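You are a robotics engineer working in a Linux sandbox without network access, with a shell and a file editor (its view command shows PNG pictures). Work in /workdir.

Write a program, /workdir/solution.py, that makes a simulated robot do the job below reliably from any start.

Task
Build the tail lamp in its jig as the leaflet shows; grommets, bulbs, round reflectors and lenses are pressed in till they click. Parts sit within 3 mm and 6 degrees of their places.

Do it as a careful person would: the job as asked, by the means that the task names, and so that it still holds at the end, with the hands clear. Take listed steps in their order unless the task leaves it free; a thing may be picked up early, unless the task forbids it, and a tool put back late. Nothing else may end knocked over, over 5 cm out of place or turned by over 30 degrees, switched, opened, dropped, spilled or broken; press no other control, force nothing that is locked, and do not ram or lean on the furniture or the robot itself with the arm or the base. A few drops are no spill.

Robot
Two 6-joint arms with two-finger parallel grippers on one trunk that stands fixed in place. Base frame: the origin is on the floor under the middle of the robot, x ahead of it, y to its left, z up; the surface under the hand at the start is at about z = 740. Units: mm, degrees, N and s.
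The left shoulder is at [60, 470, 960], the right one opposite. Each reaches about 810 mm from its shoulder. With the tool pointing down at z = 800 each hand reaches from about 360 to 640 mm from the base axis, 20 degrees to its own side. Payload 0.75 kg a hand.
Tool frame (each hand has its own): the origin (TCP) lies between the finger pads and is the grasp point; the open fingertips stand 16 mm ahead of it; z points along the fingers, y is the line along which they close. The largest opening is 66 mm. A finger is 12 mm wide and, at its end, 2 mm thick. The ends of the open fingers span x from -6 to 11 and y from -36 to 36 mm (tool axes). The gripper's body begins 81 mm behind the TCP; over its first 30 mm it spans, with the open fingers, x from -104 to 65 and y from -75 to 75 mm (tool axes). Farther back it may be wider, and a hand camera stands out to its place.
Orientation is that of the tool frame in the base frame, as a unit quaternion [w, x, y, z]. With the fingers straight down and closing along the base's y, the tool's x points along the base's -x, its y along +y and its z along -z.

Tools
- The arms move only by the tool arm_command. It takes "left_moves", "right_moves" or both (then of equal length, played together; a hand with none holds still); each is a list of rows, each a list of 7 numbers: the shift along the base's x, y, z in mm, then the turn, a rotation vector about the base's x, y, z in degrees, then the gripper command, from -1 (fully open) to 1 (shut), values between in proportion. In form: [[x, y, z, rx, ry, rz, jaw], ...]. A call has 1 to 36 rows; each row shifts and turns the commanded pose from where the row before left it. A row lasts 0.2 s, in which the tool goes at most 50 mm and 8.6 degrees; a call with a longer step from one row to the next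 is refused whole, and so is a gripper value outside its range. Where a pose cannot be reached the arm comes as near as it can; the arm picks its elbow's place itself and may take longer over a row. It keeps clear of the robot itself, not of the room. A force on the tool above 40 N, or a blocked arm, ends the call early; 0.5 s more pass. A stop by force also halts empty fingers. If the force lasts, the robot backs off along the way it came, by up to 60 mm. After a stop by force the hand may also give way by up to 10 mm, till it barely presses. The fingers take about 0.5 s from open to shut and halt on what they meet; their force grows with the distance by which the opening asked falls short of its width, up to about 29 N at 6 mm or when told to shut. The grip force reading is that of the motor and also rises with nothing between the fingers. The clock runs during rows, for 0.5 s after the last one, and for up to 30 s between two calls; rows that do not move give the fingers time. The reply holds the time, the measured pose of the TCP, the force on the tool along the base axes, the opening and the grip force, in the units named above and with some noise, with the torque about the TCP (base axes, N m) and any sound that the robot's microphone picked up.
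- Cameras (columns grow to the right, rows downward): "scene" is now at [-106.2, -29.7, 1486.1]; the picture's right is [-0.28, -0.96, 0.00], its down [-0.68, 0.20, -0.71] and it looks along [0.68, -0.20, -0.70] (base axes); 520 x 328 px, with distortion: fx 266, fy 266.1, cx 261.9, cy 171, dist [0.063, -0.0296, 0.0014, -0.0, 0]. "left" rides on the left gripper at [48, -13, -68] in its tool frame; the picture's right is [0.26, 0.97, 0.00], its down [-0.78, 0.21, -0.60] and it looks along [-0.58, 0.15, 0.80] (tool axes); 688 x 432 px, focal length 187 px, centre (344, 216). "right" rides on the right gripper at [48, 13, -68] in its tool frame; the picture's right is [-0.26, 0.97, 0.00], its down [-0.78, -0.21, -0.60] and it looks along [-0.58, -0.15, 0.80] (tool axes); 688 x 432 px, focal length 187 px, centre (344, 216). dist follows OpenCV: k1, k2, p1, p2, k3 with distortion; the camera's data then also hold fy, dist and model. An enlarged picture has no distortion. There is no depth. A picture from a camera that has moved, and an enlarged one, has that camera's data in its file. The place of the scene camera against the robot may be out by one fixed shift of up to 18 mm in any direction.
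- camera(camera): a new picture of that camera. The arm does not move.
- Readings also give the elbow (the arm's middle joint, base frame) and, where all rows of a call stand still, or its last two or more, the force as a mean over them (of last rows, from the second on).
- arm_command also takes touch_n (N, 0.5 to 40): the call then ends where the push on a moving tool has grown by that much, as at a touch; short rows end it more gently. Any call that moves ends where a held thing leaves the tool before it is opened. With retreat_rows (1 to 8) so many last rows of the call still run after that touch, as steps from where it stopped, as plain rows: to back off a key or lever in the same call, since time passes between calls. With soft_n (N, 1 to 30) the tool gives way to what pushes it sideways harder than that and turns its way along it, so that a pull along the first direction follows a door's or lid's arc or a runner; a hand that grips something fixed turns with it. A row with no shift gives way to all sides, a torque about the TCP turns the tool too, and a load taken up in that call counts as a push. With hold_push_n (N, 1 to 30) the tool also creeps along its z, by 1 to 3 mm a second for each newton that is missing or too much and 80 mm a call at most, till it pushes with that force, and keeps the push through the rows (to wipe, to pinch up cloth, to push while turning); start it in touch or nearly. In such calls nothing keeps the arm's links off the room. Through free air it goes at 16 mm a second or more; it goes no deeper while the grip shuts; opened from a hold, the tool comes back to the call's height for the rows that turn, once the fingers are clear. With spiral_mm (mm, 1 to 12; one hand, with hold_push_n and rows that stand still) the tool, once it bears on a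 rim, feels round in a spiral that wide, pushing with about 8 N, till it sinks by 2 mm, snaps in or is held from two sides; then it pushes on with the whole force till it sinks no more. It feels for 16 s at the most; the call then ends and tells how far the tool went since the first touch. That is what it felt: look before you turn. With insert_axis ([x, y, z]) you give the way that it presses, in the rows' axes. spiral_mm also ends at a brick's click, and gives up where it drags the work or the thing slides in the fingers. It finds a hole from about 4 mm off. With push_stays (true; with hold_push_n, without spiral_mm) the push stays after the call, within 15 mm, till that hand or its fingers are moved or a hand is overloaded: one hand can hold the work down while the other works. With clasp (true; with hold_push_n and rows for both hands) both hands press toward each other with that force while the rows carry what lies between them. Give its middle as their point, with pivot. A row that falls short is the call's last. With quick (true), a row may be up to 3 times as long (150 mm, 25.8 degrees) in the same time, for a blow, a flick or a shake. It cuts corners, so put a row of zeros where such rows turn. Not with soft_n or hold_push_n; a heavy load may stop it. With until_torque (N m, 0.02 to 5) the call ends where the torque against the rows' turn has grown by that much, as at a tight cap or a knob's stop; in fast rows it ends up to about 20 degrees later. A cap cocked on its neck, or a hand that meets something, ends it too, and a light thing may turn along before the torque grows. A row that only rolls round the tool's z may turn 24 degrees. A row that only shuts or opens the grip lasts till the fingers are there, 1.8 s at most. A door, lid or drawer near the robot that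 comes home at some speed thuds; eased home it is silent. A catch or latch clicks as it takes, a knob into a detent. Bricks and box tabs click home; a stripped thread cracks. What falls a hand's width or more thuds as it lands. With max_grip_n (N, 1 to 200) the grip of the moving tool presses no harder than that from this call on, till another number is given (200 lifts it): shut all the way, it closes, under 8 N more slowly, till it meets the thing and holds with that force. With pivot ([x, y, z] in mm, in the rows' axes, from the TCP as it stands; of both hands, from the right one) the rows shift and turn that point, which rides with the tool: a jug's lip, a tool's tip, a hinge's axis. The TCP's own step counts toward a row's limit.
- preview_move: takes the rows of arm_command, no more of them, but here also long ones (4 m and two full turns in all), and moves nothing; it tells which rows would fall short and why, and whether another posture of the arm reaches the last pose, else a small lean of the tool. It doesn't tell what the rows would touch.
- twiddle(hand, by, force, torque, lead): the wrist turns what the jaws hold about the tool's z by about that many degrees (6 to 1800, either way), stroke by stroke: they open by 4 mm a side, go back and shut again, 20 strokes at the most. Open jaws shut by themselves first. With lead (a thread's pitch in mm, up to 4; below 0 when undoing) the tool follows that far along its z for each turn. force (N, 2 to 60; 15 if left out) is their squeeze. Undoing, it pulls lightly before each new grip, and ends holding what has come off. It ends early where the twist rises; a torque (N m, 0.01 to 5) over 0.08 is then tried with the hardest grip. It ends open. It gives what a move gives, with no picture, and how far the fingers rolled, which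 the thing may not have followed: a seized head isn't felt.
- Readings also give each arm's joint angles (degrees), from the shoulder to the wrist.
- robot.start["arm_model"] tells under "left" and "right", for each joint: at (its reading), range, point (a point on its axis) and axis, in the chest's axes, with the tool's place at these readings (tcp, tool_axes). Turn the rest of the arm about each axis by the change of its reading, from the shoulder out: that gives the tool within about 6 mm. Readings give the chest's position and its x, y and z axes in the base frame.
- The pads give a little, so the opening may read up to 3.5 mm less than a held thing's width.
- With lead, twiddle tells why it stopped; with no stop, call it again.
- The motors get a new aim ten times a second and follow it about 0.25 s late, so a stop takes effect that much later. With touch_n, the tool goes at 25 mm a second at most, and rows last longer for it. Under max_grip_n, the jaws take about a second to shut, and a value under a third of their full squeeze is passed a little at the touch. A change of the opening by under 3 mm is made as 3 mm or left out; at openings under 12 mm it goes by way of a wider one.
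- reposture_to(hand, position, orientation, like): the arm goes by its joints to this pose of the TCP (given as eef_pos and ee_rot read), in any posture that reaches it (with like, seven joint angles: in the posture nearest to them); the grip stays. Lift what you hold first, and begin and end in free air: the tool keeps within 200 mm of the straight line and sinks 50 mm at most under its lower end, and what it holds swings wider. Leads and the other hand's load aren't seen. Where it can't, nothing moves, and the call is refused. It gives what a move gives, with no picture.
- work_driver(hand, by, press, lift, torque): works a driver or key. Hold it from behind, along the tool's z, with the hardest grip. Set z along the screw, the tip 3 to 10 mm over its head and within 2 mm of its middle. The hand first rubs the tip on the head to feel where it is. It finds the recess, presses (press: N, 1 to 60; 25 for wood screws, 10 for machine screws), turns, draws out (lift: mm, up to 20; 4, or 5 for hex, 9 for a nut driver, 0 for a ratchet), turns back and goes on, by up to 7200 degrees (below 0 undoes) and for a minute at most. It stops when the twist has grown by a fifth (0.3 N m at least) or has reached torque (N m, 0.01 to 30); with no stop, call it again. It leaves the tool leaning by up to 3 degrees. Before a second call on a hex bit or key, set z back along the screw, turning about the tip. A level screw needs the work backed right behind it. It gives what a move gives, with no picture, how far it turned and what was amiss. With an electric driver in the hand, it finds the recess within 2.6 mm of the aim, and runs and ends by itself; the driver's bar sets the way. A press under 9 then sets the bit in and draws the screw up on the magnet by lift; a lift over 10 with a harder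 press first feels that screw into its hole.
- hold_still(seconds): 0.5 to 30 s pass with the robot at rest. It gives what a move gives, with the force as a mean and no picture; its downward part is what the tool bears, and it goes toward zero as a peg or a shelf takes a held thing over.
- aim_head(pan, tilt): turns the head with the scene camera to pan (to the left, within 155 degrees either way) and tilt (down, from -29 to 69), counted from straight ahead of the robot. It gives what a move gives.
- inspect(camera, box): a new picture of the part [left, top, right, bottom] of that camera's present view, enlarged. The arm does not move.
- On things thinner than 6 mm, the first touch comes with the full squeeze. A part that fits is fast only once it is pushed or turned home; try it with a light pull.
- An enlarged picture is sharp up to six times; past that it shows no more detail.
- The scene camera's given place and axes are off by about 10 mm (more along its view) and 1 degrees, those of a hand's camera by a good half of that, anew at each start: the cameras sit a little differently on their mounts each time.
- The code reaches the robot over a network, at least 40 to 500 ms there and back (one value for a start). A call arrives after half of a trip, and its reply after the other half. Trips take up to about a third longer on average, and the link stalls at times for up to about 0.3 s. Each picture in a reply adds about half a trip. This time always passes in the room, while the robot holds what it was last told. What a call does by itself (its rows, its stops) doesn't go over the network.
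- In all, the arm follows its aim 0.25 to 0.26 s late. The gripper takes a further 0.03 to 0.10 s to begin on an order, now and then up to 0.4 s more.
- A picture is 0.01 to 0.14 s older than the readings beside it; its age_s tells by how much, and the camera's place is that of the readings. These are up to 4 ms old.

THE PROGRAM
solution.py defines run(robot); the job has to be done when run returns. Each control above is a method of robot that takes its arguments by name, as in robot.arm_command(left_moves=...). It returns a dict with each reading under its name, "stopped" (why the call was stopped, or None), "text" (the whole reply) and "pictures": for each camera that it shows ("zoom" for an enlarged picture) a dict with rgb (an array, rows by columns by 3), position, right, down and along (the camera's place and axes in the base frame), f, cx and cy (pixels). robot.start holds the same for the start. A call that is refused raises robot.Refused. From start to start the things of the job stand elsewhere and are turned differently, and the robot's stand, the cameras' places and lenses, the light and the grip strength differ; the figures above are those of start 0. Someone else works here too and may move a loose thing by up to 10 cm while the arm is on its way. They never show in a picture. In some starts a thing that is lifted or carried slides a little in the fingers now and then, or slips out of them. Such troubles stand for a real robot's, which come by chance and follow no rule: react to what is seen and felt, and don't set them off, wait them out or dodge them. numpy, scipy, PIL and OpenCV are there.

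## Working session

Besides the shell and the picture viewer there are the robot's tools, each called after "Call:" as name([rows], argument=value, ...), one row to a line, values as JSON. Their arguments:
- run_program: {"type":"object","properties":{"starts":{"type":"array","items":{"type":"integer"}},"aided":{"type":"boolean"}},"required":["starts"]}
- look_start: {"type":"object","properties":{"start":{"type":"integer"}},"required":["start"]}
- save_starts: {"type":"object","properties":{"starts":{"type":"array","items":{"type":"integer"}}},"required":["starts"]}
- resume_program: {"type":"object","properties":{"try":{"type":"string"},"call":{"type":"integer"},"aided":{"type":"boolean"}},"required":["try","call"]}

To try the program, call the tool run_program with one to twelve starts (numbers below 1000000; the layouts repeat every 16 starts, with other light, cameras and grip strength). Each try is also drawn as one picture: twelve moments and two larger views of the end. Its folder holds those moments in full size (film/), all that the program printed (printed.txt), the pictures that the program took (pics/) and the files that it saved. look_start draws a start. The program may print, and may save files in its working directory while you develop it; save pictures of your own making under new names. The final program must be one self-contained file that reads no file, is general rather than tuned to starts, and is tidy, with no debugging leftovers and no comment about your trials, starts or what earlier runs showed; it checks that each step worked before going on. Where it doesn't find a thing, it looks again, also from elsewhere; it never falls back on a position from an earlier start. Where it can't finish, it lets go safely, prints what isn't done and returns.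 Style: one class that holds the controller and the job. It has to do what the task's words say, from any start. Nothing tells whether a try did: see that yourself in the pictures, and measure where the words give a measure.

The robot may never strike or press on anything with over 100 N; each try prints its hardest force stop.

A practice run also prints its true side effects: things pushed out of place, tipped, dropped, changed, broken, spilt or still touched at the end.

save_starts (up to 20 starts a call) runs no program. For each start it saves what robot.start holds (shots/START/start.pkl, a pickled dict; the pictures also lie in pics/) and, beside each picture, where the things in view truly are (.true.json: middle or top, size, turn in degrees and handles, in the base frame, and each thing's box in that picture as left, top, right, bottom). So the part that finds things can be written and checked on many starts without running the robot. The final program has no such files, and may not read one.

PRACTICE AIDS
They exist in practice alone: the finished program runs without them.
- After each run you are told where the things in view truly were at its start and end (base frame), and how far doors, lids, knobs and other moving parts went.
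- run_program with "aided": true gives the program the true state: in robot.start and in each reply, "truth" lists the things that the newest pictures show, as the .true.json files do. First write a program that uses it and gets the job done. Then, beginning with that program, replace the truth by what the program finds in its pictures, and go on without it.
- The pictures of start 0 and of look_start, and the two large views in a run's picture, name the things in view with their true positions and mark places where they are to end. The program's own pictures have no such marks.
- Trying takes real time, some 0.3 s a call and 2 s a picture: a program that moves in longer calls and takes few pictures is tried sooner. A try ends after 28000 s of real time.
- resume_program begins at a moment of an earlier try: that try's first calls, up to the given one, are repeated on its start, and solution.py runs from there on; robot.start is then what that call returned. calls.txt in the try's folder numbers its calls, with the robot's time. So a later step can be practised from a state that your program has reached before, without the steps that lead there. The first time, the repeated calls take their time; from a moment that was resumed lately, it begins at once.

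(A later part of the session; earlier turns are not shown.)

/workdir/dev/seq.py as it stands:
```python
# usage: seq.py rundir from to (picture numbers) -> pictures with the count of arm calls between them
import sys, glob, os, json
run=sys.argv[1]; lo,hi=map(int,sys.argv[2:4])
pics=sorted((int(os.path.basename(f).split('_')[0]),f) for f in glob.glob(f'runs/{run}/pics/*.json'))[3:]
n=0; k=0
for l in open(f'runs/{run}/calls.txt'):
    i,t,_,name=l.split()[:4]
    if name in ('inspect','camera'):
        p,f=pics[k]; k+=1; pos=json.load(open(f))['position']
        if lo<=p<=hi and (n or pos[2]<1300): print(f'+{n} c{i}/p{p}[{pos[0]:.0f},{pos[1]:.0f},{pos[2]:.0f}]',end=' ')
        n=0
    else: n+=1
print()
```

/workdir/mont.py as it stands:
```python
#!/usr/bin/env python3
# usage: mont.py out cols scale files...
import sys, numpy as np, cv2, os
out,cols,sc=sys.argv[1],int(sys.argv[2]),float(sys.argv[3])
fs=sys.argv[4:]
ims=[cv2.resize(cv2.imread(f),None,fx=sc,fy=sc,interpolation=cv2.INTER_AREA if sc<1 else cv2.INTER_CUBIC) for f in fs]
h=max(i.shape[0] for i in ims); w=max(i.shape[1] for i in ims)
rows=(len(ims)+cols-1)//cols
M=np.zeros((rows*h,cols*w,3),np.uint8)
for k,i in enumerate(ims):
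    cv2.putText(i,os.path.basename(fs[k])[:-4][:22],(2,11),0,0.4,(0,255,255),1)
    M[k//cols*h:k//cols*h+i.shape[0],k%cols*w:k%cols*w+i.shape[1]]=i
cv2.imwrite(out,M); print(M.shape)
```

```bash
cd /workdir && P=runs/039_start132/pics; python3 mont.py /tmp/m.png 4 0.55 $P/249_zoom.png $P/251_zoom.png $P/254_zoom.png $P/266_zoom.png $P/275_zoom.png $P/277_zoom.png $P/279_zoom.png $P/289_zoom.png $P/299_zoom.png $P/302_zoom.png $P/304_zoom.png $P/316_zoom.png; python3 -c "
from PIL import Image; print(Image.open('/tmp/m.png').size)"; sed -n 1342,1374p solution.py; sed -n 1449,1500p solution.py
```

```text
(714, 1512, 3)
(1512, 714)
    def travel(self, arm, goal, opening=None):
        """Takes one hand to a pose, with the other out of its way."""
        for other in self.arms.values():
            if other is not arm and not other.parked:
                self.park(other)
        arm.parked = False
        self.cross(arm, goal, opening)

    def park(self, arm):
        self.cross(arm, pose(PARK[arm.hand]) @ turn(y=180))
        if arm.astray:  # a move that was stopped or fell short has shifted the robot's aim
            arm.aim, arm.astray = forward(arm.hand, self.balance(arm.links.joints)), False
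        arm.parked = True

    def cross(self, arm, goal, opening=None):
        """Goes up, across and down to a pose, high enough for the hand and its load to clear everything."""
        start, relief = self.tool(arm), cv2.dilate(self.relief(arm.held)[0], np.ones((41, 41), 'u1'))
        first, last = inverse(arm.hand, start), inverse(arm.hand, goal)
        way = gap(start, goal)
        rows = int(max(norm(way[:3]) / 34, norm(way[3:]) / 7, abs(last - first).max() / 9)) + 1
        path = [forward(arm.hand, q) for q in np.linspace(first, last, 2 * rows + 1)]
        path = [shift(*-leeway(T, self.wall).clip(-99, 0)) @ T for T in path]
        points = np.vstack([*hand_points(self.opening(arm)), hand_points(opening or self.opening(arm))[0]]
                           + ([apply(arm.held.T, arm.held.model.points)] if arm.held else []))
        cruise = max(T[2, 3] + (sample(relief.T, P[:, :2] - GRID) - P[:, 2]).max() + 17
                     for T in path for P in [apply(T, points)])
        path = [shift(z=max(min(cruise, BENCH + 230) - T[2, 3], 0)) @ T for T in path[::2]]
        rise, fall = path[0][2, 3] - start[2, 3], path[-1][2, 3] - goal[2, 3]
        if rise > 5:
            self.trace(arm, path[:1], 0)
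        arm.jaw, path = opening or arm.jaw, path[1:] + (path[-1:] if fall > 10 else [])
        self.trace(arm, path + [shift(z=z) @ goal for z in np.linspace(fall, 0, int(np.ceil(fall / 20)) + 1)[1:]])

    def resting_places(self, relief, part, origin):
        """Poses on free, flat spots where a part that lay at `origin` can be put down in order to take it anew."""
        model, height, places = KINDS[part.name], relief[0], []
        tilts = {*HANDLING[part.name].stops, model.rests[abs(model.rests - lean(origin)).argmin()]}
        flat = (cv2.dilate(height, disc(1)) - cv2.erode(height, disc(1)) < 1) & (height < BENCH + 11)
        room = cv2.distanceTransform(flat * self.bench * (1 - self.lane), cv2.DIST_L2, 3)
        spots = 8 * np.argwhere(room[::8, ::8] > np.ptp(model.points[:, 1]) / 2 + 8)
        reach = np.array([norm(spots + GRID - SHOULDER[hand][:2], axis=1) for hand in HANDS])
        far = norm(spots + GRID - self.middle(part)[:2], axis=1)
        wishes = np.array([reach.max(0)] + [abs(reach[k] - ideal) + 0.3 * far for k in (0, 1) for ideal in (380, 480)])
        spins = (0, 90) if model.radius > 40 else bearing(self.world(part)[2, 1::-1]) + np.array([-30, 0, 30])
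        for tilt in tilts if len(spots) else ():
            for spin in spins if tilt and model.symmetry else [0]:
                R = turn(x=tilt) @ turn(z=spin) @ pose(-model.centre)
                sole = footprint(apply(R, model.points))
                for yaw in range(0, 360 if tilt else 360 // (model.symmetry or 360), 15 if model.radius > 40 else 30):
                    clear = sample(room.T, spots[:, None] + apply(turn(z=yaw), sole)[:, :2]).min(1)
                    best = set((wishes - 2 * clear.clip(0, 55) + 1e4 * (clear < 8)).argmin(1))
                    places += [shift(*spots[k] + GRID, height[tuple(spots[k])] - sole[0, 2]) @ turn(z=yaw) @ R
                               for k in best if clear[k] >= 8]
        return places

    def plan(self, part, seats):
        """The first leg of the cheapest way to a seat: the arm, the grasp, and where to put the part down, if at all.

        With no seats given, the part is only to be put down elsewhere.
        """
        relief, name, G = self.relief(part), part.name, self.grasps[part.name]
        take = self.place_costs(relief, name, self.world(part))
        fits = np.array([self.place_costs(relief, name, self.world(seat)).min(1) for seat in seats]
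                        or [take[:, 0] + np.inf]) + self.fitting_costs(name)
        fits -= 1.1 * fits.min((1, 2), keepdims=True).clip(0, 20)  # the easy seats are kept for the awkward parts
        failures = np.array([sum(seat is tried for tried in part.tried) - (seat is part.likely) / 2
                             for seat in seats] or [0])
        fits = fits * 3 ** min(len(part.tried), 2) + 20 * (failures - failures.min())[:, None, None]
        onward, places = [fits.min(0)], [None]
        if (take.min(1) + onward[0]).min() > take.min() + REGRASP:
            places += self.resting_places(relief, part, self.world(part))
        if len(places) > 1:
            shaky = [3 * (name.endswith('bulb') and lean(W) < 45) for W in places[1:]]
            stops = np.array([self.place_costs(relief, name, W).min(1) + risk for W, risk in zip(places[1:], shaky)])
            rest = onward[0] if seats else 0
            for _ in range(3):
                through = stops + REGRASP + (stops + rest).min((1, 2), keepdims=True)
                rest = np.minimum(rest, through.min(0))
            onward += list(through)
        total = np.array(onward) + take.min(1)
        place, hand, grasp = np.unravel_index(total.argmin(), total.shape)
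        return Record(cost=total.min(), part=part, arm=self.arms[HANDS[hand]], width=G.widths[grasp],
                      grasp=G.poses[take[hand, :, grasp].argmin(), grasp], stop=places[place],
                      seat=seats and seats[fits[:, hand, grasp].argmin()])
```

View /tmp/m.png

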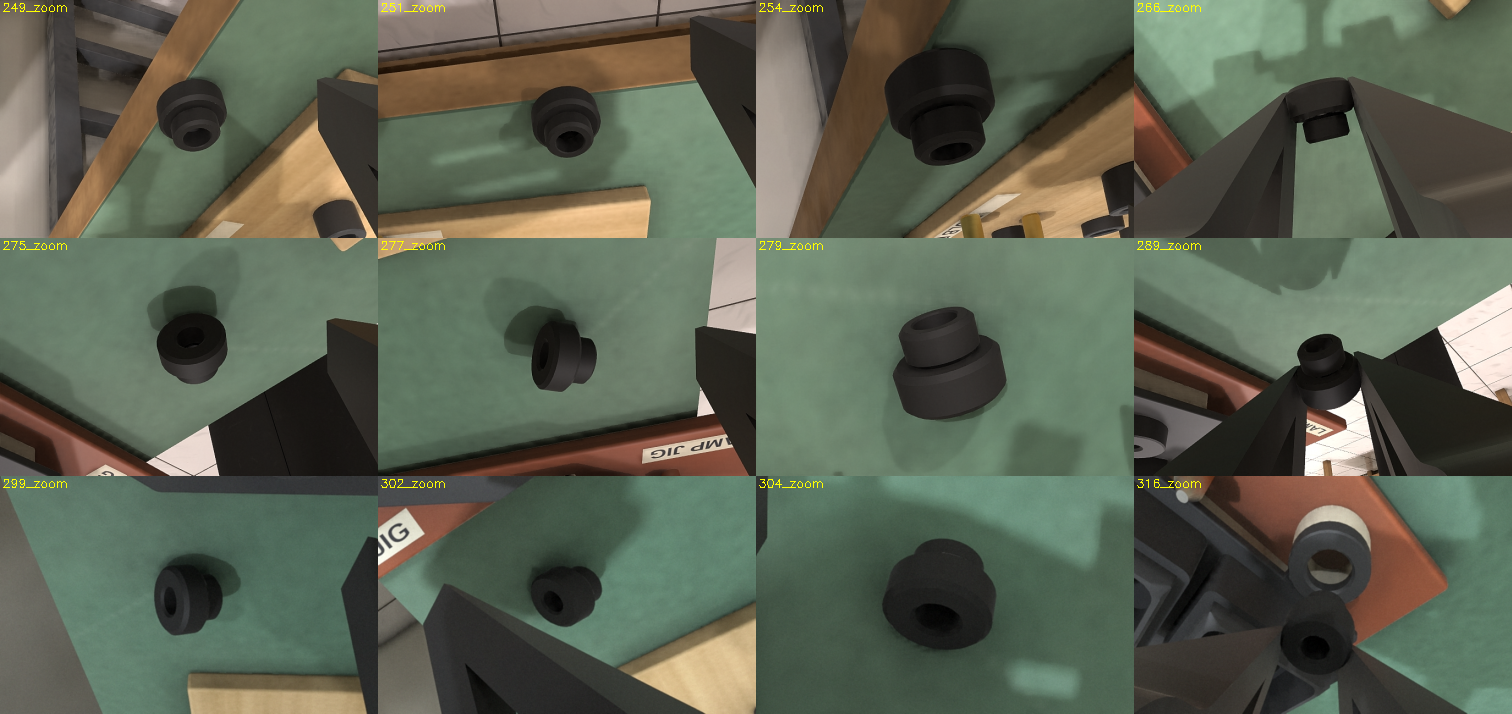

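```bash
cd /workdir && P=runs/039_start132/pics; ls $P | grep png | awk -F_ '$1>=147 && $1<420' | tr '\n' ' ' | sed 's/.png//g'; echo; python3 dev/seq.py 039_start132 316 440 2>&1 | cut -c1-1500 | tail -1; python3 mont.py /tmp/m.png 5 0.44 $(for n in 151 153 164 166 175 184 201 204 213 216 226 230 234 246 327; do echo $P/${n}_zoom.png; done)
```

```text
147_zoom 151_zoom 153_zoom 164_zoom 166_zoom 175_zoom 184_zoom 191_zoom 192_zoom 193_zoom 194_zoom 195_zoom 196_zoom 197_zoom 198_zoom 201_zoom 204_zoom 213_zoom 216_zoom 226_zoom 230_zoom 234_zoom 246_zoom 249_zoom 251_zoom 254_zoom 266_zoom 275_zoom 277_zoom 279_zoom 289_zoom 299_zoom 302_zoom 304_zoom 316_zoom 318_zoom 327_zoom 332_zoom 336_zoom 347_zoom 350_zoom 351_zoom 352_zoom 353_zoom 354_zoom 355_zoom 356_zoom 357_zoom 360_right 361_zoom 363_right 364_zoom 366_right 367_zoom 369_right 370_zoom 372_right 373_zoom 375_right 376_zoom 378_right 379_zoom 382_right 383_zoom 385_right 386_zoom 389_left 390_zoom 392_left 393_zoom 395_left 396_zoom 398_left 399_zoom 401_left 402_zoom 405_left 406_zoom 408_left 409_zoom 411_left 412_zoom 414_left 415_zoom 419_zoom 
+10 c280/p316[516,120,866] +1 c282/p318[521,121,851] +8 c291/p327[522,119,839] +3 c295/p332[520,120,867] +3 c299/p336[510,105,863] +10 c310/p347[508,107,870] +2 c313/p350[-112,-0,1473] +1 c322/p360[376,-376,998] +0 c323/p361[376,-376,998] +1 c325/p363[524,-364,1000] +0 c326/p364[524,-364,1000] +1 c328/p366[232,-394,1003] +0 c329/p367[232,-394,1003] +1 c331/p369[399,-200,1001] +0 c332/p370[399,-200,1001] +1 c334/p372[405,-457,1002] +0 c335/p373[405,-457,1001] +1 c337/p375[518,-194,1003] +0 c338/p376[519,-194,1003] +1 c340/p378[550,-461,1000] +0 c341/p379[550,-461,1000] +1 c343/p382[273,-226,1002] +0 c344/p383[273,-226,1002] +1 c346/p385[221,-516,1004] +0 c347/p386[221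,-516,1004] +2 c350/p389[391,201,1000] +0 c351/p390[391,201,1000] +1 c353/p392[523,198,1004] +0 c354/p393[523,198,1004] +1 c356/p395[265,226,1002] +0 c357/p396[265,226,1002] +1 c359/p398[368,372,999] +0 c360/p399[368,372,999] +1 c362/p401[513,367,1004] +0 c363/p402[513,367,1004] +1 c365/p405[224,385,1003] +0 c366/p406[224,385,1003] +1 c368/p408[367,518,1001] +0 c369/p409[367,518,1001] +1 c371/p411[513,529,1003] +0 c372/p412[513,529,1003] +1 c374/p414[223,502,1003] +0 c375/p415[223,502,1003] +2 c378/p419[-112,-0,1473] +1 c395/p436[375,-374,1000] +0 c396/p437[375,-374,1000] +1 c398/p440[522,-363,1004] 
(570, 1515, 3)
```

View /tmp/m.png

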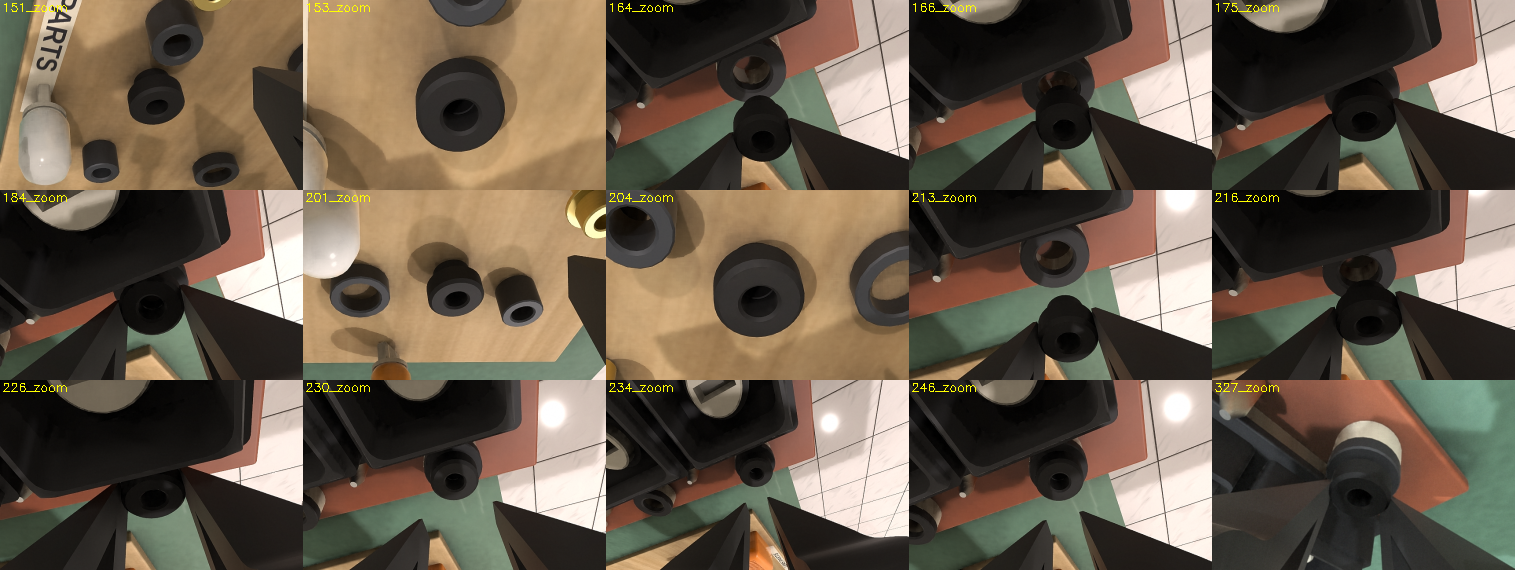

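```bash
cd /workdir && sed -n 1256,1341p solution.py; sed -n 1375,1389p solution.py
```

```text
    def tool(self, arm):
        return self.world(arm.tool)

    def pinch(self, arm):
        return apply(self.tool(arm), PINCH)

    def opening(self, arm):
        return self.reply[arm.hand + '_opening']

    def joints_for(self, arm, T):
        """The joint readings at which the tool truly is at T."""
        joints = inverse(arm.hand, inv(arm.links.parent.T) @ T @ inv(arm.tool.T))
        return joints - self.error_terms(joints - arm.links.errors[:6]) @ arm.links.errors

    def command(self, arm, aims, rest=0, **options):
        """Sends an arm through joint aims, one row each where that is slow enough; tells whether it got through."""
        rows, jaw = [], float(np.clip(1 - arm.jaw / 33, -1, 1))
        for joints in aims:
            T = forward(arm.hand, joints)
            step = np.r_[T[:3, 3] - arm.aim[:3, 3], rotvec(T @ inv(arm.aim))]
            parts = int(max(norm(step[:3]) / 48, norm(step[3:]) / 8.4)) + 1
            rows += [[*(step / parts).tolist(), jaw]] * parts
            arm.aim = T
        rows += [[0, 0, 0, 0, 0, 0, jaw]] * rest
        for first in range(0, len(rows), 36):
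            self.reply = self.robot.arm_command(**{arm.hand + '_moves': rows[first:first + 36]}, **options)
            self.follow(arm, self.reading(arm.hand))
            self.listen(arm)
            if self.reply['stopped']:
                in_air = 'left the tool' in self.reply['stopped']
                arm.aim = forward(arm.hand, self.balance(arm.links.joints)) if in_air else self.reading(arm.hand)
                arm.astray = True
                return False
            if any('out of reach' in key for key in self.reply):
                arm.astray = True
                raise Setback(f'the {arm.hand} hand fell short of its place')
        return True

    def listen(self, arm):
        """Keeps count of the catches that are heard to take or to come loose."""
        for sound in str(self.reply.get('heard')).split(','):
            if 'pop' in sound:
                self.clicks, self.clicked, self.popped_at = self.clicks - 1, False, self.pinch(arm)
            elif 'snap' in sound or 'click' in sound:
                self.clicks += 1
                self.clicked = any(HANDLING[seat.name].clicks for seat in self.open_seats())

    def balance(self, joints):
        """The aim under which the joints stay at these readings."""
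        return joints - DROOP - self.error_terms(joints)[:, 6:] @ SAG

    def trace(self, arm, path, rest=1):
        """Moves the tool through true poses, aiming each joint ahead by what its friction will hold back."""
        route = np.array([arm.links.joints] + [self.joints_for(arm, T) for T in path])
        ahead = (4 * np.diff(route, axis=0)).clip(-FRICTION, FRICTION)
        if not self.command(arm, [self.balance(q) + lead for q, lead in zip(route[1:], ahead)], rest):
            raise Setback(f'the {arm.hand} arm was stopped: {self.reply["stopped"]}')
        return arm.links.joints - route[-1]

    def glide(self, arm, T, speed=10, rest=1):
        """A straight move at `speed` mm a row."""
        start = self.tool(arm)
        step = gap(start, T)
        rows = int(max(norm(step[:3]) / speed, norm(step[3:]) / 6)) + 1
        return self.trace(arm, [nudge(start, step * (k + 1) / rows) for k in range(rows)], rest)

    def settle(self, arm, T, within, tries, point=PINCH, weights=(1, 1, 0.5)):
        """Moves through free air to T and corrects till a point of the tool is that near, weighted by its axes."""
        for _ in range(tries):
            trust = 0.3 if norm(gap(self.tool(arm), T)[:3]) < 12 else 0.15
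            self.glide(arm, T)
            error, miss = gap(T, self.tool(arm)), apply(self.tool(arm), point) - apply(T, point)
            if arm.astray and norm(self.reply[arm.hand + '_ft_force']) < 8:
                arm.aim = nudge(arm.aim, min(trust + 0.04 * norm(miss), 0.8) * error.clip(-12, 12))
            else:
                arm.aim = nudge(arm.aim, trust * error.clip(-4, 4))
            if norm(miss @ T[:3, :3] * weights) < within:
                break
        arm.astray |= norm(miss) > 5
        return miss

    def grip(self, arm, opening, force=200):
        arm.jaw = min(opening, 66)
        if not self.command(arm, [], 3, max_grip_n=force):
            self.command(arm, [], 3)

    def push(self, arm, T, force, rows=3):
        """Pushes with about that force (a vector) while the tool, in touch, is kept at T."""
        joints = self.joints_for(arm, T)
        load = torques(arm.hand, joints, force) / STIFFNESS
        slip = (4 * (self.joints_for(arm, pose(2 * unit(force)) @ T) - arm.links.joints)).clip(-FRICTION, FRICTION)
        start, end = inverse(arm.hand, arm.aim), self.balance(joints) + load + slip
        end[1:3] = min(end[1], 68), max(end[2], 25)
        return self.command(arm, np.linspace(start, end, rows + 1)[1:], 1)

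    def ease(self, arm):
        """Takes the push off, so that nothing springs when the fingers open."""
        self.command(arm, [self.balance(arm.links.joints)], 1)

    # ------------------------------------------------------------ planning
```

```bash
cd /workdir && sed -n 1720,2137p solution.py
```

```text
    def miss(self, thing, trouble='is not where it was seen'):
        """Gives up a sighting, so that the thing is looked for anew."""
        self.mirages.append((thing.name, thing.spotted))
        thing.found = False
        raise Setback(f'the {thing.name} {trouble}')

    # ------------------------------------------------------------ handling

    def holds(self, arm):
        return -5.7 < self.opening(arm) - arm.width < 3

    def seize(self, plan):
        """Comes down on a thing till the open fingers stand round it, and shuts them."""
        arm, thing = plan.arm, plan.part

        def above(height):
            T = self.world(thing) @ plan.grasp
            return pose(height * unit(UP - T[2, 1] * T[:3, 1])) @ T

        top = self.top(thing) - apply(above(0), PINCH)[2]
        swept = apply(above(0), np.vstack([hand_points(opening)[0] for opening in range(6, 67, 12)]))
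        clear = (sample(self.relief()[-1].T, swept[:, :2] - GRID) - swept[:, 2]).max()
        self.travel(arm, above(np.clip(clear + 10, top + 28, top + 55)), 66)
        self.loosen(thing, [0.5, 0.5, 0, 0, 0, 0.5])
        view = self.look(arm, self.middle(thing), thing.model.radius + 10)
        if not self.observe(view, thing, 0.35, [6, 6, 1.5 * (thing is not self.jig), 0, 0, 8]):
            self.miss(thing)
        hold = above(0)
        self.respin(view, thing)
        plan.grasp, arm.width = inv(self.world(thing)) @ hold, plan.width
        self.grip(arm, plan.width + 9)
        for spare in (0, 2):  # fingertips that meet the ground slide off their mark
            self.settle(arm, above(top + 9), 2, 3)
            if norm(self.settle(arm, above(spare), 1.4, 4, weights=(0.8, 1.4, 1))) < 4:
                return self.grip(arm, 0, 16 if thing.name == 'grommet' else 200)
        raise Setback(f'the fingers did not get round the {thing.name}')

    def take(self, plan):
        """Grips a part and checks by their opening that the fingers have it; they centre it between them."""
        arm, part, hold = plan.arm, plan.part, apply(plan.grasp, PINCH)
        self.seize(plan)
        arm.held, arm.origin, part.votes = part, self.world(part), 0.6 * part.votes
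        self.attach(part, arm.tool)
        if not self.holds(arm):
            raise Setback(f'the fingers did not close on the {part.name}')
        self.loosen(part, [0.7, 1.5, 0.5, 3, 2, 3], self.tool(arm) @ pose(PINCH))
        across = np.r_[part.T[1, :3], np.radians(np.cross(hold, part.T[1, :3]))] / 0.25
        self.fuse(arm.tool, part, shift(y=-0.15 - apply(part.T, hold)[1]) @ part.T, np.outer(across, across))

    def lift(self, arm, height=30):
        self.glide(arm, shift(z=height) @ self.tool(arm), rest=0)

    def let_go(self, arm, parent=None):
        """Opens the fingers a little and draws them up till they are clear of the part."""
        part, arm.held = arm.held, None
        part.model = KINDS[part.name]
        self.ease(arm)
        self.attach(part, parent)
        self.loosen(part, [1, 1, 2, 4, 4, 3])
        self.grip(arm, max(arm.width, self.opening(arm)) + (3 if part.name.endswith('bulb') else 6))
        self.lift(arm, max(self.top(part) - self.pinch(arm)[2], 5) + 25)

    def sight(self, arm, seat=None):
        """Measures the held part and its seat, or else the things round it, in one picture."""
        part, pads = arm.held, self.tool(arm) @ pose(PINCH)
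        if not self.holds(arm):
            raise Setback(f'the {part.name} has slipped out')
        if part.name == 'grommet':
            part.model = squashed(KINDS[part.name], part.T[1, :3], self.opening(arm) + 1.25)
        aim = (self.middle(part) + self.world(seat or part)[:3, 3]) / 2
        view = self.look(arm, aim, part.model.radius + 22)
        self.loosen(part, [0.3, 0.1, 0.3, 0.5, 2, 0.5], pads)
        if not any(self.observe(view, part, 0.3, [4 * k, 0.5, 4 * k, 3, 12 * k, 3], pads) for k in (1, 2.5)):
            raise Setback(f'the {part.name} has turned in the fingers')
        if seat:
            self.loosen(seat.parent, [0.3, 0.3, 0, 0, 0, 0.15])
            view.placed = self.observe(view, seat.parent, 0.3, [4, 4, 0.5, 0, 0, 2])
            if part is self.housing:
                overhead = self.glance(self.middle(part))
                view.placed |= self.observe(overhead, self.jig, 0.25)
                self.observe(overhead, part, 0.25)
        else:
            self.orient(view)
        return view

    def put_down(self, arm, places):
        """Sets the held part down gently at the best of these places."""
        part, (W, like) = arm.held, self.release_pose(arm, places)

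        def over(height):
            return shift(z=height) @ W @ like @ inv(part.T)

        self.travel(arm, over(22))
        with suppress(Setback):
            self.sight(arm)
        self.settle(arm, over(3), 2, 2)
        self.push(arm, over(0), -2 * UP)
        self.let_go(arm)

    def shove(self, plan):
        """Pushes a part that leaves the fingers no room into the open, and looks whether it has moved."""
        arm, part, before = plan.arm, plan.part, self.middle(plan.part)
        if np.isfinite(plan.cost):
            self.seize(plan)
            self.glide(arm, pose(24 * plan.ahead) @ self.world(part) @ plan.grasp, 2)
            self.lift(arm, 40)
            self.assume(part, pose(17 * plan.ahead) @ self.world(part), [8, 8, 1, 5, 5, 20])
            self.examine(arm, part, bearing(self.tool(arm)[:, 1]) - 90)
        if norm(self.middle(part) - before) < 4:
            self.miss(part, 'cannot be taken as it seems to lie')

    def slide_jig(self, plan):
        """Grips the jig, bears half of its weight and draws it over the bench, as hard as it takes."""
        arm, pull, done = plan.arm, 0, 0
        self.seize(plan)
        start = self.world(self.jig)
        grasp, way = inv(start) @ self.tool(arm), gap(start, plan.goal)
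        length = norm(way * (1, 1, 0, 0, 0, 2))

        def place():
            heading = turn(z=bearing(self.tool(arm)[:, 1]) - bearing(grasp[:, 1]))
            return shift(*(self.pinch(arm) - apply(heading @ grasp, PINCH))[:2], BENCH) @ heading

        for _ in range(45):
            if done > length - 4 or not self.holds(arm):
                break
            force = pull * start[:3, :3] @ way[:3] / length + 15 * UP
            if not self.push(arm, nudge(start, way * min(1, (done + 8) / length)) @ grasp, force):
                break
            before, done = done, gap(start, place()) @ (way * (1, 1, 0, 0, 0, 4)) / length
            pull = np.clip(pull + 1.5 - (done - before) / 5, 0, 24)
        self.assume(self.jig, place(), [6, 6, 0.2, 0.05, 0.05, 4])
        self.ease(arm)
        self.grip(arm, plan.width + 14)
        self.lift(arm, 80)
        if not self.observe(self.look(arm), self.jig) or done < length - 20:
            raise Setback('the jig did not slide to its place')

    # ------------------------------------------------------------ fitting

    def offset(self, part, seat):
        """The shift of a part from its seat, and the least turn that would bring it there."""
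        S, W = self.world(seat), self.world(part)
        D = inv(S) @ W
        angle = norm(rotvec(likenesses(part.model) @ D), axis=1).min() if part.model.symmetry else lean(D)
        return W[:3, 3] - S[:3, 3], angle

    def insert(self, arm, seat):
        """Feels the held part into its seat, trying round it and twisting where it meets the rim, and pushes it in."""
        part, how, (_, like) = arm.held, HANDLING[seat.name], self.release_pose(arm, [self.world(seat)])
        twists = np.arange(5 if part.name.endswith('bulb') else 1 + bool(part.model.symmetry)) * 160 / part.model.radius

        def over(height, aside=(0, 0), twist=0):
            return shift(*aside, height) @ self.world(seat) @ turn(z=twist) @ like @ inv(part.T)

        def height():
            return self.offset(part, seat)[0][2]

        def enters(aside, twist):
            self.push(arm, over(height() - 1, aside, twist), -7 * UP)
            return self.clicked or height() < how.entry - 2.2

        self.travel(arm, over(how.entry + 22))
        view = self.sight(arm, seat)
        if not view.placed and len(part.tried) == 1:
            raise Setback(f'the {seat.parent.name} is not where it was seen')
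        self.respin(view, part)
        like = self.release_pose(arm, [self.world(seat)])[1]
        if norm(rotvec(inv(over(0)) @ self.tool(arm))) > 25:
            self.travel(arm, over(how.entry + 22))
        for attempt, aside in enumerate(SEEK):
            if attempt % 2 == 0:
                self.settle(arm, over(how.entry + 6), 2, 2, part.T[:3, 3])
                self.sight(arm, seat)
            if self.settle(arm, over(how.entry + 3, aside), 1, 4, part.T[:3, 3])[2] > 5:
                raise Setback(f'something is in the way of the {part.name}')
            self.glide(arm, over(how.entry - 3, aside), 2.5)
            self.push(arm, over(height() - 1, aside), -4 * UP)
            twist = next((twist for twist in twists * (-1) ** attempt if enters(aside, twist)), None)
            if twist is None:
                self.ease(arm)
                continue
            if part.name.endswith('bulb'):
                part.T, twist = part.T @ turn(z=-twist), 0
            aside = self.offset(part, seat)[0][:2] / 2
            for force in range(10, 1 + (how.push if lean(self.tool(arm)) > 152 else min(how.push, 10)), 4):
                before = height()
                if self.clicked or not self.push(arm, over(before, aside, twist / 2), -force * UP):
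                    break
                if not how.clicks and height() > before - 1:
                    break
            if self.clicked:
                return
            self.ease(arm)
            self.sight(arm, seat)
            if height() < how.entry - 2.2 and self.is_started(part, seat):
                return
        raise Setback(f'the {part.name} does not go in')

    def press(self, part):
        """Presses on a part's top with the fingertips, harder and harder till it clicks or is down."""
        how, top, clicks = HANDLING[part.name], apply(self.world(part), part.model.height * UP), self.clicks
        stances = [(turn(z=azimuth) @ turn(y=180 - tilt), np.array([4 + np.clip(tilt / 2, -5, 5), 0, 16]))
                   for azimuth in range(0, 360, 10) for tilt in range(-10, 46, 5)]
        tools = np.array([pose(top + 6 * UP) @ heading @ pose(-tip) for heading, tip in stances])
        costs = self.pose_costs(self.relief(part), tools, how.tips, 9) + ((180 - lean(tools)) / 15) ** 2
        costs += [norm(rotvec(inv(self.tool(arm)) @ tools), axis=1) / 60 + 4 * arm.parked for arm in self.arms.values()]
        hand, best = np.unravel_index(costs.argmin(), costs.shape)
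        arm, (heading, tip) = self.arms[HANDS[hand]], stances[best]

        def over(z):
            return shift(*top[:2], z) @ heading @ pose(-tip)

        if np.isinf(costs.min()):
            raise Setback(f'no hand can press on the {part.name}')
        self.travel(arm, over(top[2] + 15), how.tips)
        self.grip(arm, how.tips)
        self.observe(self.look(arm, top, 60), self.housing)
        top = apply(self.world(part), part.model.height * UP)
        self.settle(arm, over(top[2] + 5), 1.2, 4, tip)
        self.push(arm, over(top[2]), -4 * UP)
        for force in (10, 16, 22, 26, 30, 34) if how.clicks or clicks < 0 else (8, 12, 14):
            if self.clicks > clicks or not self.push(arm, over(apply(self.tool(arm), tip)[2]), -force * UP):
                break
        self.ease(arm)
        self.lift(arm, 25)
        return arm

    def is_started(self, part, seat):
        """Whether a part stands in its seat straight enough to be pressed home."""
        shifted, turned = self.offset(part, seat)
        depth = HANDLING[part.name].entry - shifted[2]
        return depth > 0 and norm(shifted[:2]) < (6 if depth > 4.5 else 3.2) and turned < 330 / part.model.radius

    def is_home(self, part, seat):
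        shifted, turned = self.offset(part, seat)
        return norm(shifted) < 2.5 and turned < min(6, 250 / part.model.radius)

    def fit(self, arm, seat):
        """Puts the held part into its seat, presses it till it clicks and looks whether it is home."""
        part, how, self.clicked = arm.held, HANDLING[seat.name], False
        part.tried.append(seat)
        self.insert(arm, seat)
        self.let_go(arm, seat.parent)
        try:
            for presses in range(3):
                view = self.look(arm, self.middle(part), part.model.radius + 30)
                self.observe(view, seat.parent, 0.3, [3, 3, 2, 1, 1, 2] if seat.parent is self.housing else None)
                self.assume(part, seat.T, [0.5, 0.5, 3, 1.5, 1.5, 1], seat.parent)
                seen = self.observe(view, part, 0.3, [3, 3, 4, 10, 10, 3])
                if self.clicked if how.clicks else seen and self.is_home(part, seat):
                    return self.record(part, seat)
                if presses == 2 or not (seen and how.tips and self.is_started(part, seat)):
                    raise Setback(f'the {part.name} is not home')
                arm = self.press(part)
        finally:
            if not part.seat:
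                self.attach(part, None)

    def record(self, part, seat):
        """Notes a part as fitted; should the housing have left its place meanwhile, that is to be done again."""
        part.seat, seat.part = seat, part
        self.clicks, self.clicked = min(self.clicks - HANDLING[part.name].clicks, 0), False
        self.attach(part, seat.parent)
        if HANDLING[part.name].clicks:
            self.assume(part, seat.T, np.full(6, 0.3), seat.parent)
        if norm(self.offset(self.housing, self.seats[0])[0]) > 4:
            self.reopen(self.seats[0])

    def reopen(self, seat):
        self.attach(seat.part, None)
        seat.part.seat = seat.part = None

    def relatch(self):
        """Presses on the fitted parts round the place where a catch came loose, till it takes again.

        If nothing clicks, the nearest of them is taken to have left its seat.
        """
        fitted = [seat.part for seat in self.seats[1:] if seat.part and HANDLING[seat.name].tips]
        bare = [part for k, part in enumerate(fitted)
                if all(norm((part.T - later.T)[:2, 3]) > 0.6 * later.model.radius for later in fitted[k + 1:])]
        bare.sort(key=lambda part: norm(self.middle(part) - self.popped_at))
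        if not bare:
            self.clicks = 0
        for part in bare[:1] + bare[:3]:
            if self.clicks < 0:
                self.press(part)
                self.clicked = False
        if self.clicks < 0:
            self.clicks += HANDLING[bare[0].name].clicks
            self.reopen(bare[0].seat)
            self.miss(bare[0], 'has come loose')

    # ------------------------------------------------------------ the job

    def handle(self, plan, seats):
        """Looks closely at a part, takes it, and fits it or puts it down elsewhere; if hemmed in, it is freed first."""
        part, centre = plan.part, self.middle(plan.part)
        if np.isfinite(plan.cost):
            self.examine(plan.arm, part, bearing((self.world(part) @ plan.grasp)[:, 1]) - 90)
        else:
            hand = 'left' if centre[1] > 0 else 'right'
            self.examine(self.arms[hand], part, bearing(centre - SHOULDER[hand]))
        under = next((seat for seat in seats if norm(self.offset(part, seat)[0]) < 7), None)
        if under and (self.clicked if HANDLING[part.name].clicks else self.is_home(part, under)):
            return self.record(part, under)
        plan = self.plan(part, seats)
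        if np.isinf(plan.cost):
            for other in self.known(part, self.jig, *self.trays) if seats else ():
                if not other.seat and norm(self.middle(other) - centre) < part.model.radius + other.model.radius:
                    return self.handle(self.plan(other, []), [])
            return self.shove(self.plan_shove(part))
        self.take(plan)
        self.lift(plan.arm)
        if part.name.endswith('bulb'):
            self.respin(self.sight(plan.arm), part)
        if plan.stop is None:
            self.fit(plan.arm, plan.seat)
        else:
            self.put_down(plan.arm, [plan.stop])

    def open_seats(self):
        """The empty seats of the leaflet's first unfinished step."""
        empty = [seat for seat in self.seats if not seat.part]
        return [seat for seat in empty if seat.name == empty[0].name]

    def advance(self):
        """Mends a catch that has come loose, or else handles the part that is easiest to bring to an open seat."""
        if self.clicks < 0 and not any(self.on_lamp(part.T) for part in self.loose('collar')):
            return self.relatch()
        seats = self.open_seats()
        if not self.loose(seats[0].name):
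            self.seek(seats[0].name)
        plans = [self.plan(part, seats) for part in self.loose(seats[0].name)]
        self.handle(min(plans, key=lambda plan: plan.cost - 50 * self.on_lamp(plan.part.T)), seats)

    def clear_hands(self):
        """After a setback: sets down what a hand still holds and draws the hands up."""
        for arm in self.arms.values():
            part = arm.held
            if part and self.holds(arm) and not self.clicked:
                with suppress(Setback):
                    self.lift(arm)
                    self.put_down(arm, self.resting_places(self.relief(part), part, arm.origin) or [arm.origin])
            with suppress(Setback):
                if arm.held:
                    self.let_go(arm)
                    part.found = self.clicked
                elif not arm.parked:
                    if self.opening(arm) > arm.jaw + 4:
                        self.grip(arm, self.opening(arm) + 10)
                    self.lift(arm)

    def persist(self, step, done, tries):
        """Repeats a step till it is done, with a fresh look after every setback; tells whether it got done."""
        look = False
        for _ in range(tries):
            if done():
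                break
            try:
                if look:
                    self.survey()
                look = False
                step()
            except (Setback, self.robot.Refused, ValueError, cv2.error) as trouble:
                print(f'Trying again: {trouble}.')
                self.clear_hands()
                look = True
        return done()

    def prepare(self):
        """Finds the things and learns the arms' errors."""
        if not self.jig.found:
            self.survey()
        if not self.jig.found:
            raise Setback('the jig is not to be seen')
        for arm in self.arms.values():
            if not arm.calibrated:
                self.calibrate(arm)
                arm.calibrated = True
        self.map_bench()
        # An amber lens catches only on its own side, and the tray has them in the order of their seats.
        lenses = sorted(self.loose('amber lens'), key=lambda part: norm(self.middle(part) - self.middle(self.trays[1])))
        for lens, seat in zip(lenses, self.seats[-2:]):
            lens.likely = seat

    def place_jig(self):
        """Brings the jig within easy reach of both arms, after moving what lies in its way."""
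        plan = self.plan_slide()
        if not plan:
            self.jig_placed = True
        elif plan.in_way:
            cv2.fillConvexPoly(self.lane, cv2.convexHull((plan.track - GRID).reshape(-1, 2)[:, ::-1].astype('i4')), 1)
            self.lane = cv2.dilate(self.lane, disc(15))
            self.handle(self.plan(plan.in_way[0], []), [])
        else:
            self.slide_jig(plan)

    def undone(self):
        return ['a part whose catch came loose'] * -self.clicks + [seat.name for seat in self.seats if not seat.part]

    def build(self):
        """Goes through the leaflet's steps in their order."""
        if self.persist(self.prepare, lambda: all(arm.calibrated for arm in self.arms.values()), 4):
            self.persist(self.place_jig, lambda: self.jig_placed, 6)
            self.lane[:] = 0
            for left in reversed(range(len(self.seats))):
                if not self.persist(self.advance, lambda: len(self.undone()) <= left, 14):
                    break
        for arm in self.arms.values():
            with suppress(Setback):
                if not arm.parked:
                    self.park(arm)
        print('Not fitted: ' + ', '.join(self.undone()) if self.undone() else 'The tail lamp is built.')


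def run(robot):
    LampBuilder(robot).build()
```

```bash
cd /workdir && P=runs/039_start132/pics; python3 mont.py /tmp/m.png 3 0.75 $(for n in 164 166 175 184 216 226; do echo $P/${n}_zoom.png; done)
```

```text
(648, 1548, 3)
```

View /tmp/m.png

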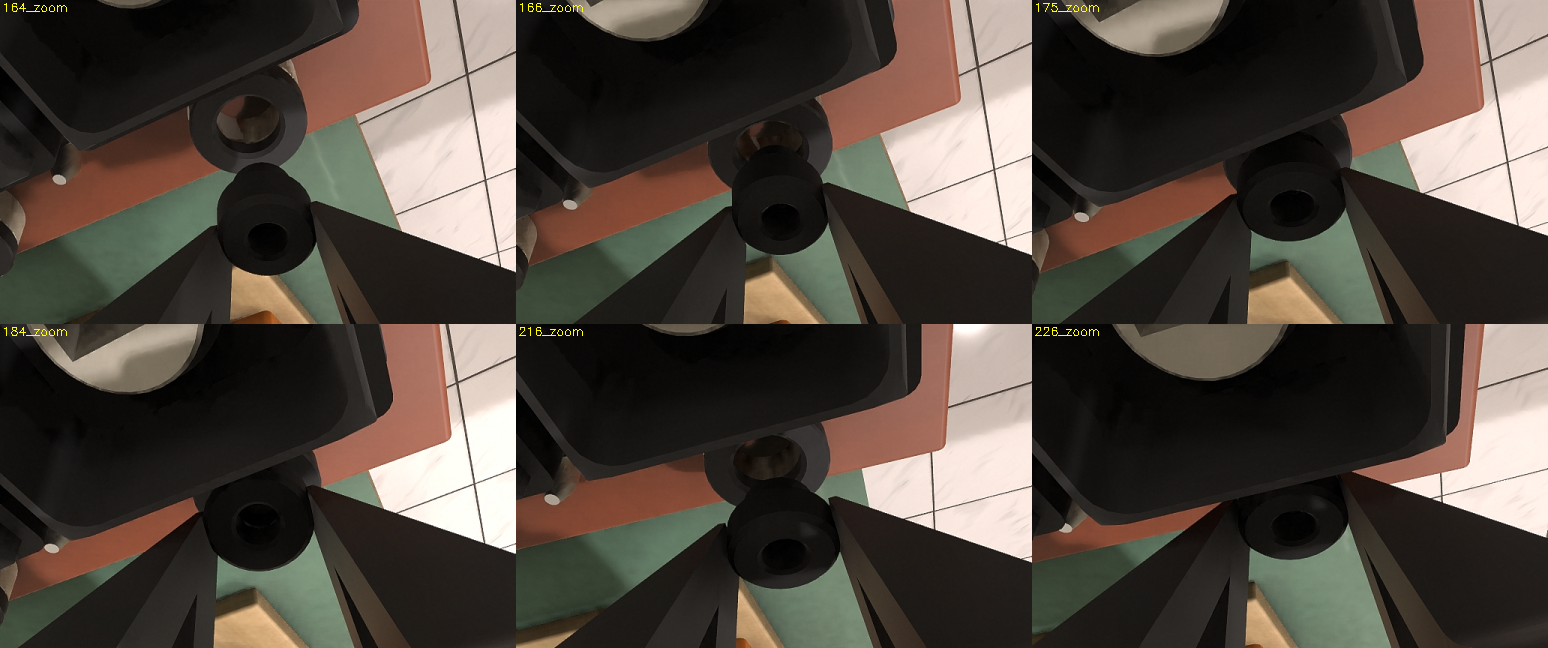

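```bash
cd /workdir && cmp solution.py /tmp/solution_038.py && cp /tmp/solution_038.py solution_038.bak && cat > solution.py <<'E'
def run(robot):
    print(robot.start['text'][:900])
    robot.inspect(camera='right', box=[230, 100, 470, 280])
    r = robot.hold_still(seconds=1); print(r.get('heard'), r['right_opening'])
    robot.inspect(camera='right', box=[230, 100, 470, 280])
    robot.camera(camera='right')
E
grep -n "HANDLING = " -A16 solution_038.bak; grep -n "^SEEK" -A2 solution_038.bak; sed -n 1443,1448p solution_038.bak; sed -n 1521,1590p solution_038.bak
```

```text
340:HANDLING = {
341-    'jig': handling(JIG_HOLDS, 12.5),
342-    'housing': handling(HOUSING_HOLDS, 14, entry=10, push=10),
343-    'grommet': handling(22, 10, entry=6.5, push=8, tips=13, clicks=True, stops=(0, 65, 90)),
344-    'collar': handling(13, 18.5, entry=14, push=14, tips=7, stops=(0, 71, 107)),
345-    'bowl': handling(42, 18.5, entry=8, push=10, stops=(0, 66)),
346-    'white bulb': handling(BULB_HOLDS, 27.5, entry=11, push=22, tips=4, clicks=True, stops=(0, 90)),
347-    'amber bulb': handling(BULB_HOLDS, 27.5, entry=11, push=22, tips=4, clicks=True, stops=(0, 90)),
348-    'reflector': handling(38, 10, entry=8, push=22, tips=13, clicks=True, stops=(25, 90)),
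349-    'red lens': handling(RED_HOLDS, 20, entry=7, push=10, tips=24, clicks=True, stops=(0, 90)),
350-    'amber lens': handling(AMBER_HOLDS, 20, entry=7, push=10, tips=24, clicks=True, stops=(0, 90)),
351-}
352-
353-
354-def likenesses(model):
355-    """The turns that leave a thing looking the same."""
356-    return np.array([turn(z=a) for a in range(0, 360, 360 // (model.symmetry or 36))])
730:SEEK = [(0, 0)] * 2 + [(1 + k / 4.3) * rot([0, 0, 137.5 * k])[0, :2] for k in range(7)]  # the tries round a seat
731-WOBBLE = np.array([0.8, 0.8, 0.8, 0.25, 0.25, 0.25])  # what the arm model leaves unexplained
732-
    def fitting_costs(self, name):
        """Fitting is surest with the hand nearly upright; a bulb's base shows best end on, with a little tilt."""
        G, bulb = self.grasps[name], name.endswith('bulb')
        tilts = (G.tilts - (15 if bulb else 5)) / 34
        return tilts ** 2 + tilts ** 6 + 1.5 * bulb * np.sin(np.radians(G.azimuths)) ** 2

    def release_pose(self, arm, places):
        """The one of these places at which the hand best puts its part, and the likeness of the part for it."""
        options, relief = likenesses(arm.held.model), self.relief(arm.held)
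        tools = (shift(z=1.5) @ np.array(places)[:, None] @ options @ inv(arm.held.T)).reshape(-1, 4, 4)
        costs = (self.pose_costs(relief, tools, arm.width + 6, 6)
                 + self.pose_costs(relief, shift(z=2.5) @ tools, arm.width + 6))[HANDS.index(arm.hand)]
        costs += norm(rotvec(inv(self.tool(arm)) @ tools), axis=1) / 180
        if np.isinf(costs.min()):
            raise Setback(f'the {arm.held.name} lies awkwardly in the fingers')
        place, like = divmod(costs.argmin(), len(options))
        return places[place], options[like]

    def effort(self, W):
        """For poses W of the jig: about what it costs to bring all the parts there from where they lie."""
        total = np.zeros(len(W))
        for name, G in self.grasps.items():
            seats, parts = [seat.T for seat in self.seats if seat.name == name], self.loose(name)
            if seats and parts:
                usual = np.flatnonzero((G.tilts % 15 == 0) & (abs(G.tilts) < 50))[::3 if name.endswith('bulb') else 1]
                relief = self.relief(*parts)
                for T, part in zip(seats, parts * len(seats)):
                    take = self.place_costs(relief, name, self.world(part)).min(1)[:, usual].clip(0, 50)
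                    take = (take - take.min()).clip(0, REGRASP * (2 + part.model.radius / 30))
                    tools = (W @ NEST @ T)[:, None, None] @ G.poses[::1 + len(G.poses) // 18, usual]
                    fit = self.reach_costs(tools.reshape(-1, 4, 4)).reshape(2, *tools.shape[:3]).min(2)
                    total += (take[:, None] + fit + self.fitting_costs(name)[usual]).min((0, 2)).clip(0, 40)
        return total

    def plan_slide(self):
        """Where to slide the jig so that both arms reach it well, by which grasp, and which parts are in its way."""
        small = [part for part in self.known() if part.model.radius < 40]
        start, relief, G = self.world(self.jig), self.relief(self.jig, *small), self.grasps['jig']
        room, overhang = (cv2.distanceTransform(mask.astype('u1'), cv2.DIST_L2, 3).T
                          for mask in (relief[0] < BENCH + 3, self.bench == 0))
        sole = footprint(self.jig.model.points)
        spots = np.reshape([self.middle(part)[:2] for part in small], (-1, 1, 2))

        def moved(x, y, yaw):
            return shift(x, y) @ start @ turn(z=yaw)

        def track(step):
            return np.array([apply(moved(*share * step), sole)[:, :2] for share in np.linspace(0, 1, 7)])

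        def in_way(step):
            distances = norm(spots - track(step)[::2].reshape(-1, 2), axis=2).min(1)
            return [part for part, distance in zip(small, distances) if step.any() and distance < part.model.radius + 5]

        def passable(step):
            cell = track(step) - GRID
            clear = sample(room, cell)
            least = np.minimum(clear[0] - 1, np.clip(clear[0].min() - 1, 4, 12))
            return (clear > least).all() and sample(overhang, cell[-1]).max() < 35

        steps = [step for step in np.mgrid[-180:21:15, -105:151:15, -30:31:6].reshape(3, -1).T if passable(step)]
        steps = np.array([(0, 0, 0)] + steps[::1 + len(steps) // 400])
        costs = self.effort(np.array([moved(*step) for step in steps])) + norm(steps / (50, 50, 10), axis=1)
        costs += [sample(overhang, track(step)[-1] - GRID).max() / 10 + REGRASP * len(in_way(step)) for step in steps]
        take, holds = self.place_costs(self.relief(), 'jig', start), (start @ G.poses[0] @ pose(PINCH))[:, :3, 3]
        for k in np.argsort(costs)[:min((costs < costs[0] - SLIDE).sum(), 40)]:
            goal, across = moved(*steps[k]), np.cross(UP, unit(steps[k] * (1, 1, 0)))
            grips = ((take + self.place_costs(relief, 'jig', goal))[:, 0]
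                     + abs((holds - self.middle(self.jig)) @ across) / 10  # a pull off its middle turns the jig
                     + [3 * abs(unit(holds - SHOULDER[hand]) @ across) for hand in HANDS])  # an arm is soft sideways
            if np.isfinite(grips.min()):
                hand, grasp = np.unravel_index(grips.argmin(), grips.shape)
                return Record(part=self.jig, arm=self.arms[HANDS[hand]], width=G.widths[grasp], grasp=G.poses[0, grasp],
                              goal=goal, in_way=in_way(steps[k]), track=track(steps[k]))
        return None

    # ------------------------------------------------------------ looking round
```

Call:
resume_program(try="039_start132", call=159)

```text
start 132: the program ran to its end; ended at 271 s after 4 calls; force stops 0; side effects: lamp grommet on the floor; picture: runs/040_start132/film.png
truly, at the start (base frame, mm): lamp jig middle [571.0, -12.0, 756.0], turned -14.0 degrees; lamp housing middle [633.0, 269.0, 764.0], turned -89.0 degrees; reflector bowl middle [706.0, -182.0, 757.0], turned -164.0 degrees; reflector bowl middle [720.0, -313.0, 757.0], turned 124.0 degrees; reflector bowl middle [655.0, -366.0, 762.0], turned -90.0 degrees; reflector bowl middle [654.0, -530.0, 753.0], turned -148.0 degrees; steel collar middle [401.0, -296.0, 761.0], turned 10.0 degrees; steel collar middle [438.0, -304.0, 761.0], turned -64.0 degrees; steel collar middle [400.0, -488.0, 749.0], turned -176.0 degrees; amber bulb middle [494.0, -203.0, 770.0], turned -56.0 degrees; white bulb middle [522.0, -300.0, 770.0], turned 3.0 degrees; white bulb middle [407.0, -379.0, 770.0], turned 103.0 degrees; amber bulb middle [550.0, -446.0, 770.0], turned -104.0 degrees; amber lens middle [524.0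, 187.0, 767.0], turned -89.0 degrees; red lens middle [522.0, 317.0, 767.0], turned -89.0 degrees; amber lens middle [439.0, 186.0, 767.0], turned -89.0 degrees
truly, at the end (base frame, mm): lamp jig middle [460.0, -1.0, 756.0], turned -4.0 degrees; lamp housing middle [460.0, 0.0, 777.0], turned -3.0 degrees; reflector bowl middle [706.0, -182.0, 757.0], turned -164.0 degrees; reflector bowl middle [720.0, -313.0, 757.0], turned 124.0 degrees; reflector bowl middle [655.0, -366.0, 762.0], turned -90.0 degrees; reflector bowl middle [654.0, -530.0, 753.0], turned -148.0 degrees; steel collar middle [401.0, -296.0, 761.0], turned 10.0 degrees; steel collar middle [438.0, -304.0, 761.0], turned -64.0 degrees; white bulb middle [522.0, -300.0, 770.0], turned 3.0 degrees; amber bulb middle [550.0, -446.0, 770.0], turned -104.0 degrees; amber lens middle [524.0, 187.0, 767.0], turned -89.0 degrees; red lens middle [522.0, 317.0, 767.0], turned -89.0 degrees; amber lens middle [439.0, 186.0, 767.0], turned -89.0 degrees; round reflector middle [424.0, 332.0, 758.0], turned 158.0 degrees; round reflector middle [509.0, 460.0, 749.0], turned 27.0 degrees; rubber grommet middle [473.0, -259.0, 757.0], turned 128.0 degrees
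clock: 269.1
left_eef_pos: [207.8, 607.3, 1065.2]
left_ee_rot: [0.029, -0.017, 0.998, -0.053]
left_ft_force: [0.9, 0.6, 0.6]
left_moment: [-0.03, 0.01, 0.03]
left_opening: 22.4
left_gripper_force: 0.1
left_joint angles: [-49.3, -28.6, 0.0, 116.4, 6.4, 94.5, -47.0]
left_elbow: [0.9, 401.1, 1252.0]
right_eef_pos: [355.3, 36.9, 807.4]
right_ee_rot: [-0.025, -0.659, 0.75, -0.042]
right_ft_force: [-3.5, -5.7, -0.4]
right_moment: [0.09, -0.03, 0.0]
right_opening: 0.0
right_gripper_force: 25.5
right_joint angles: [61.0, 69.2, 0.0, 21.7, -3.5, 93.4, -21.7]
right_elbow: [206.1, -205.9, 1011.1]
right joints allow a turn about the tool's z of: [190.0, -150.0]
chest position: [0.0, 0.0, 960.0]
chest axes: [[1.0, 0.0, 0.0], [0.0, 1.0, 0.0], [0.0, 0.0, 1.0]]
head pan, tilt: [0.0, 52.0]
heard: thud
stopped in row 5 (right hand): the held thing left the tool; the commanded pose is now the measured one
thud 0.0
```

```bash
cd /workdir && cp /tmp/solution_038.py solution.py && ls runs | tail -2 && ls runs/040*/pics
```

```text
039_start139
040_start132
187_zoom.json
187_zoom.png
189_zoom.json
189_zoom.png
190_right.json
190_right.png
```

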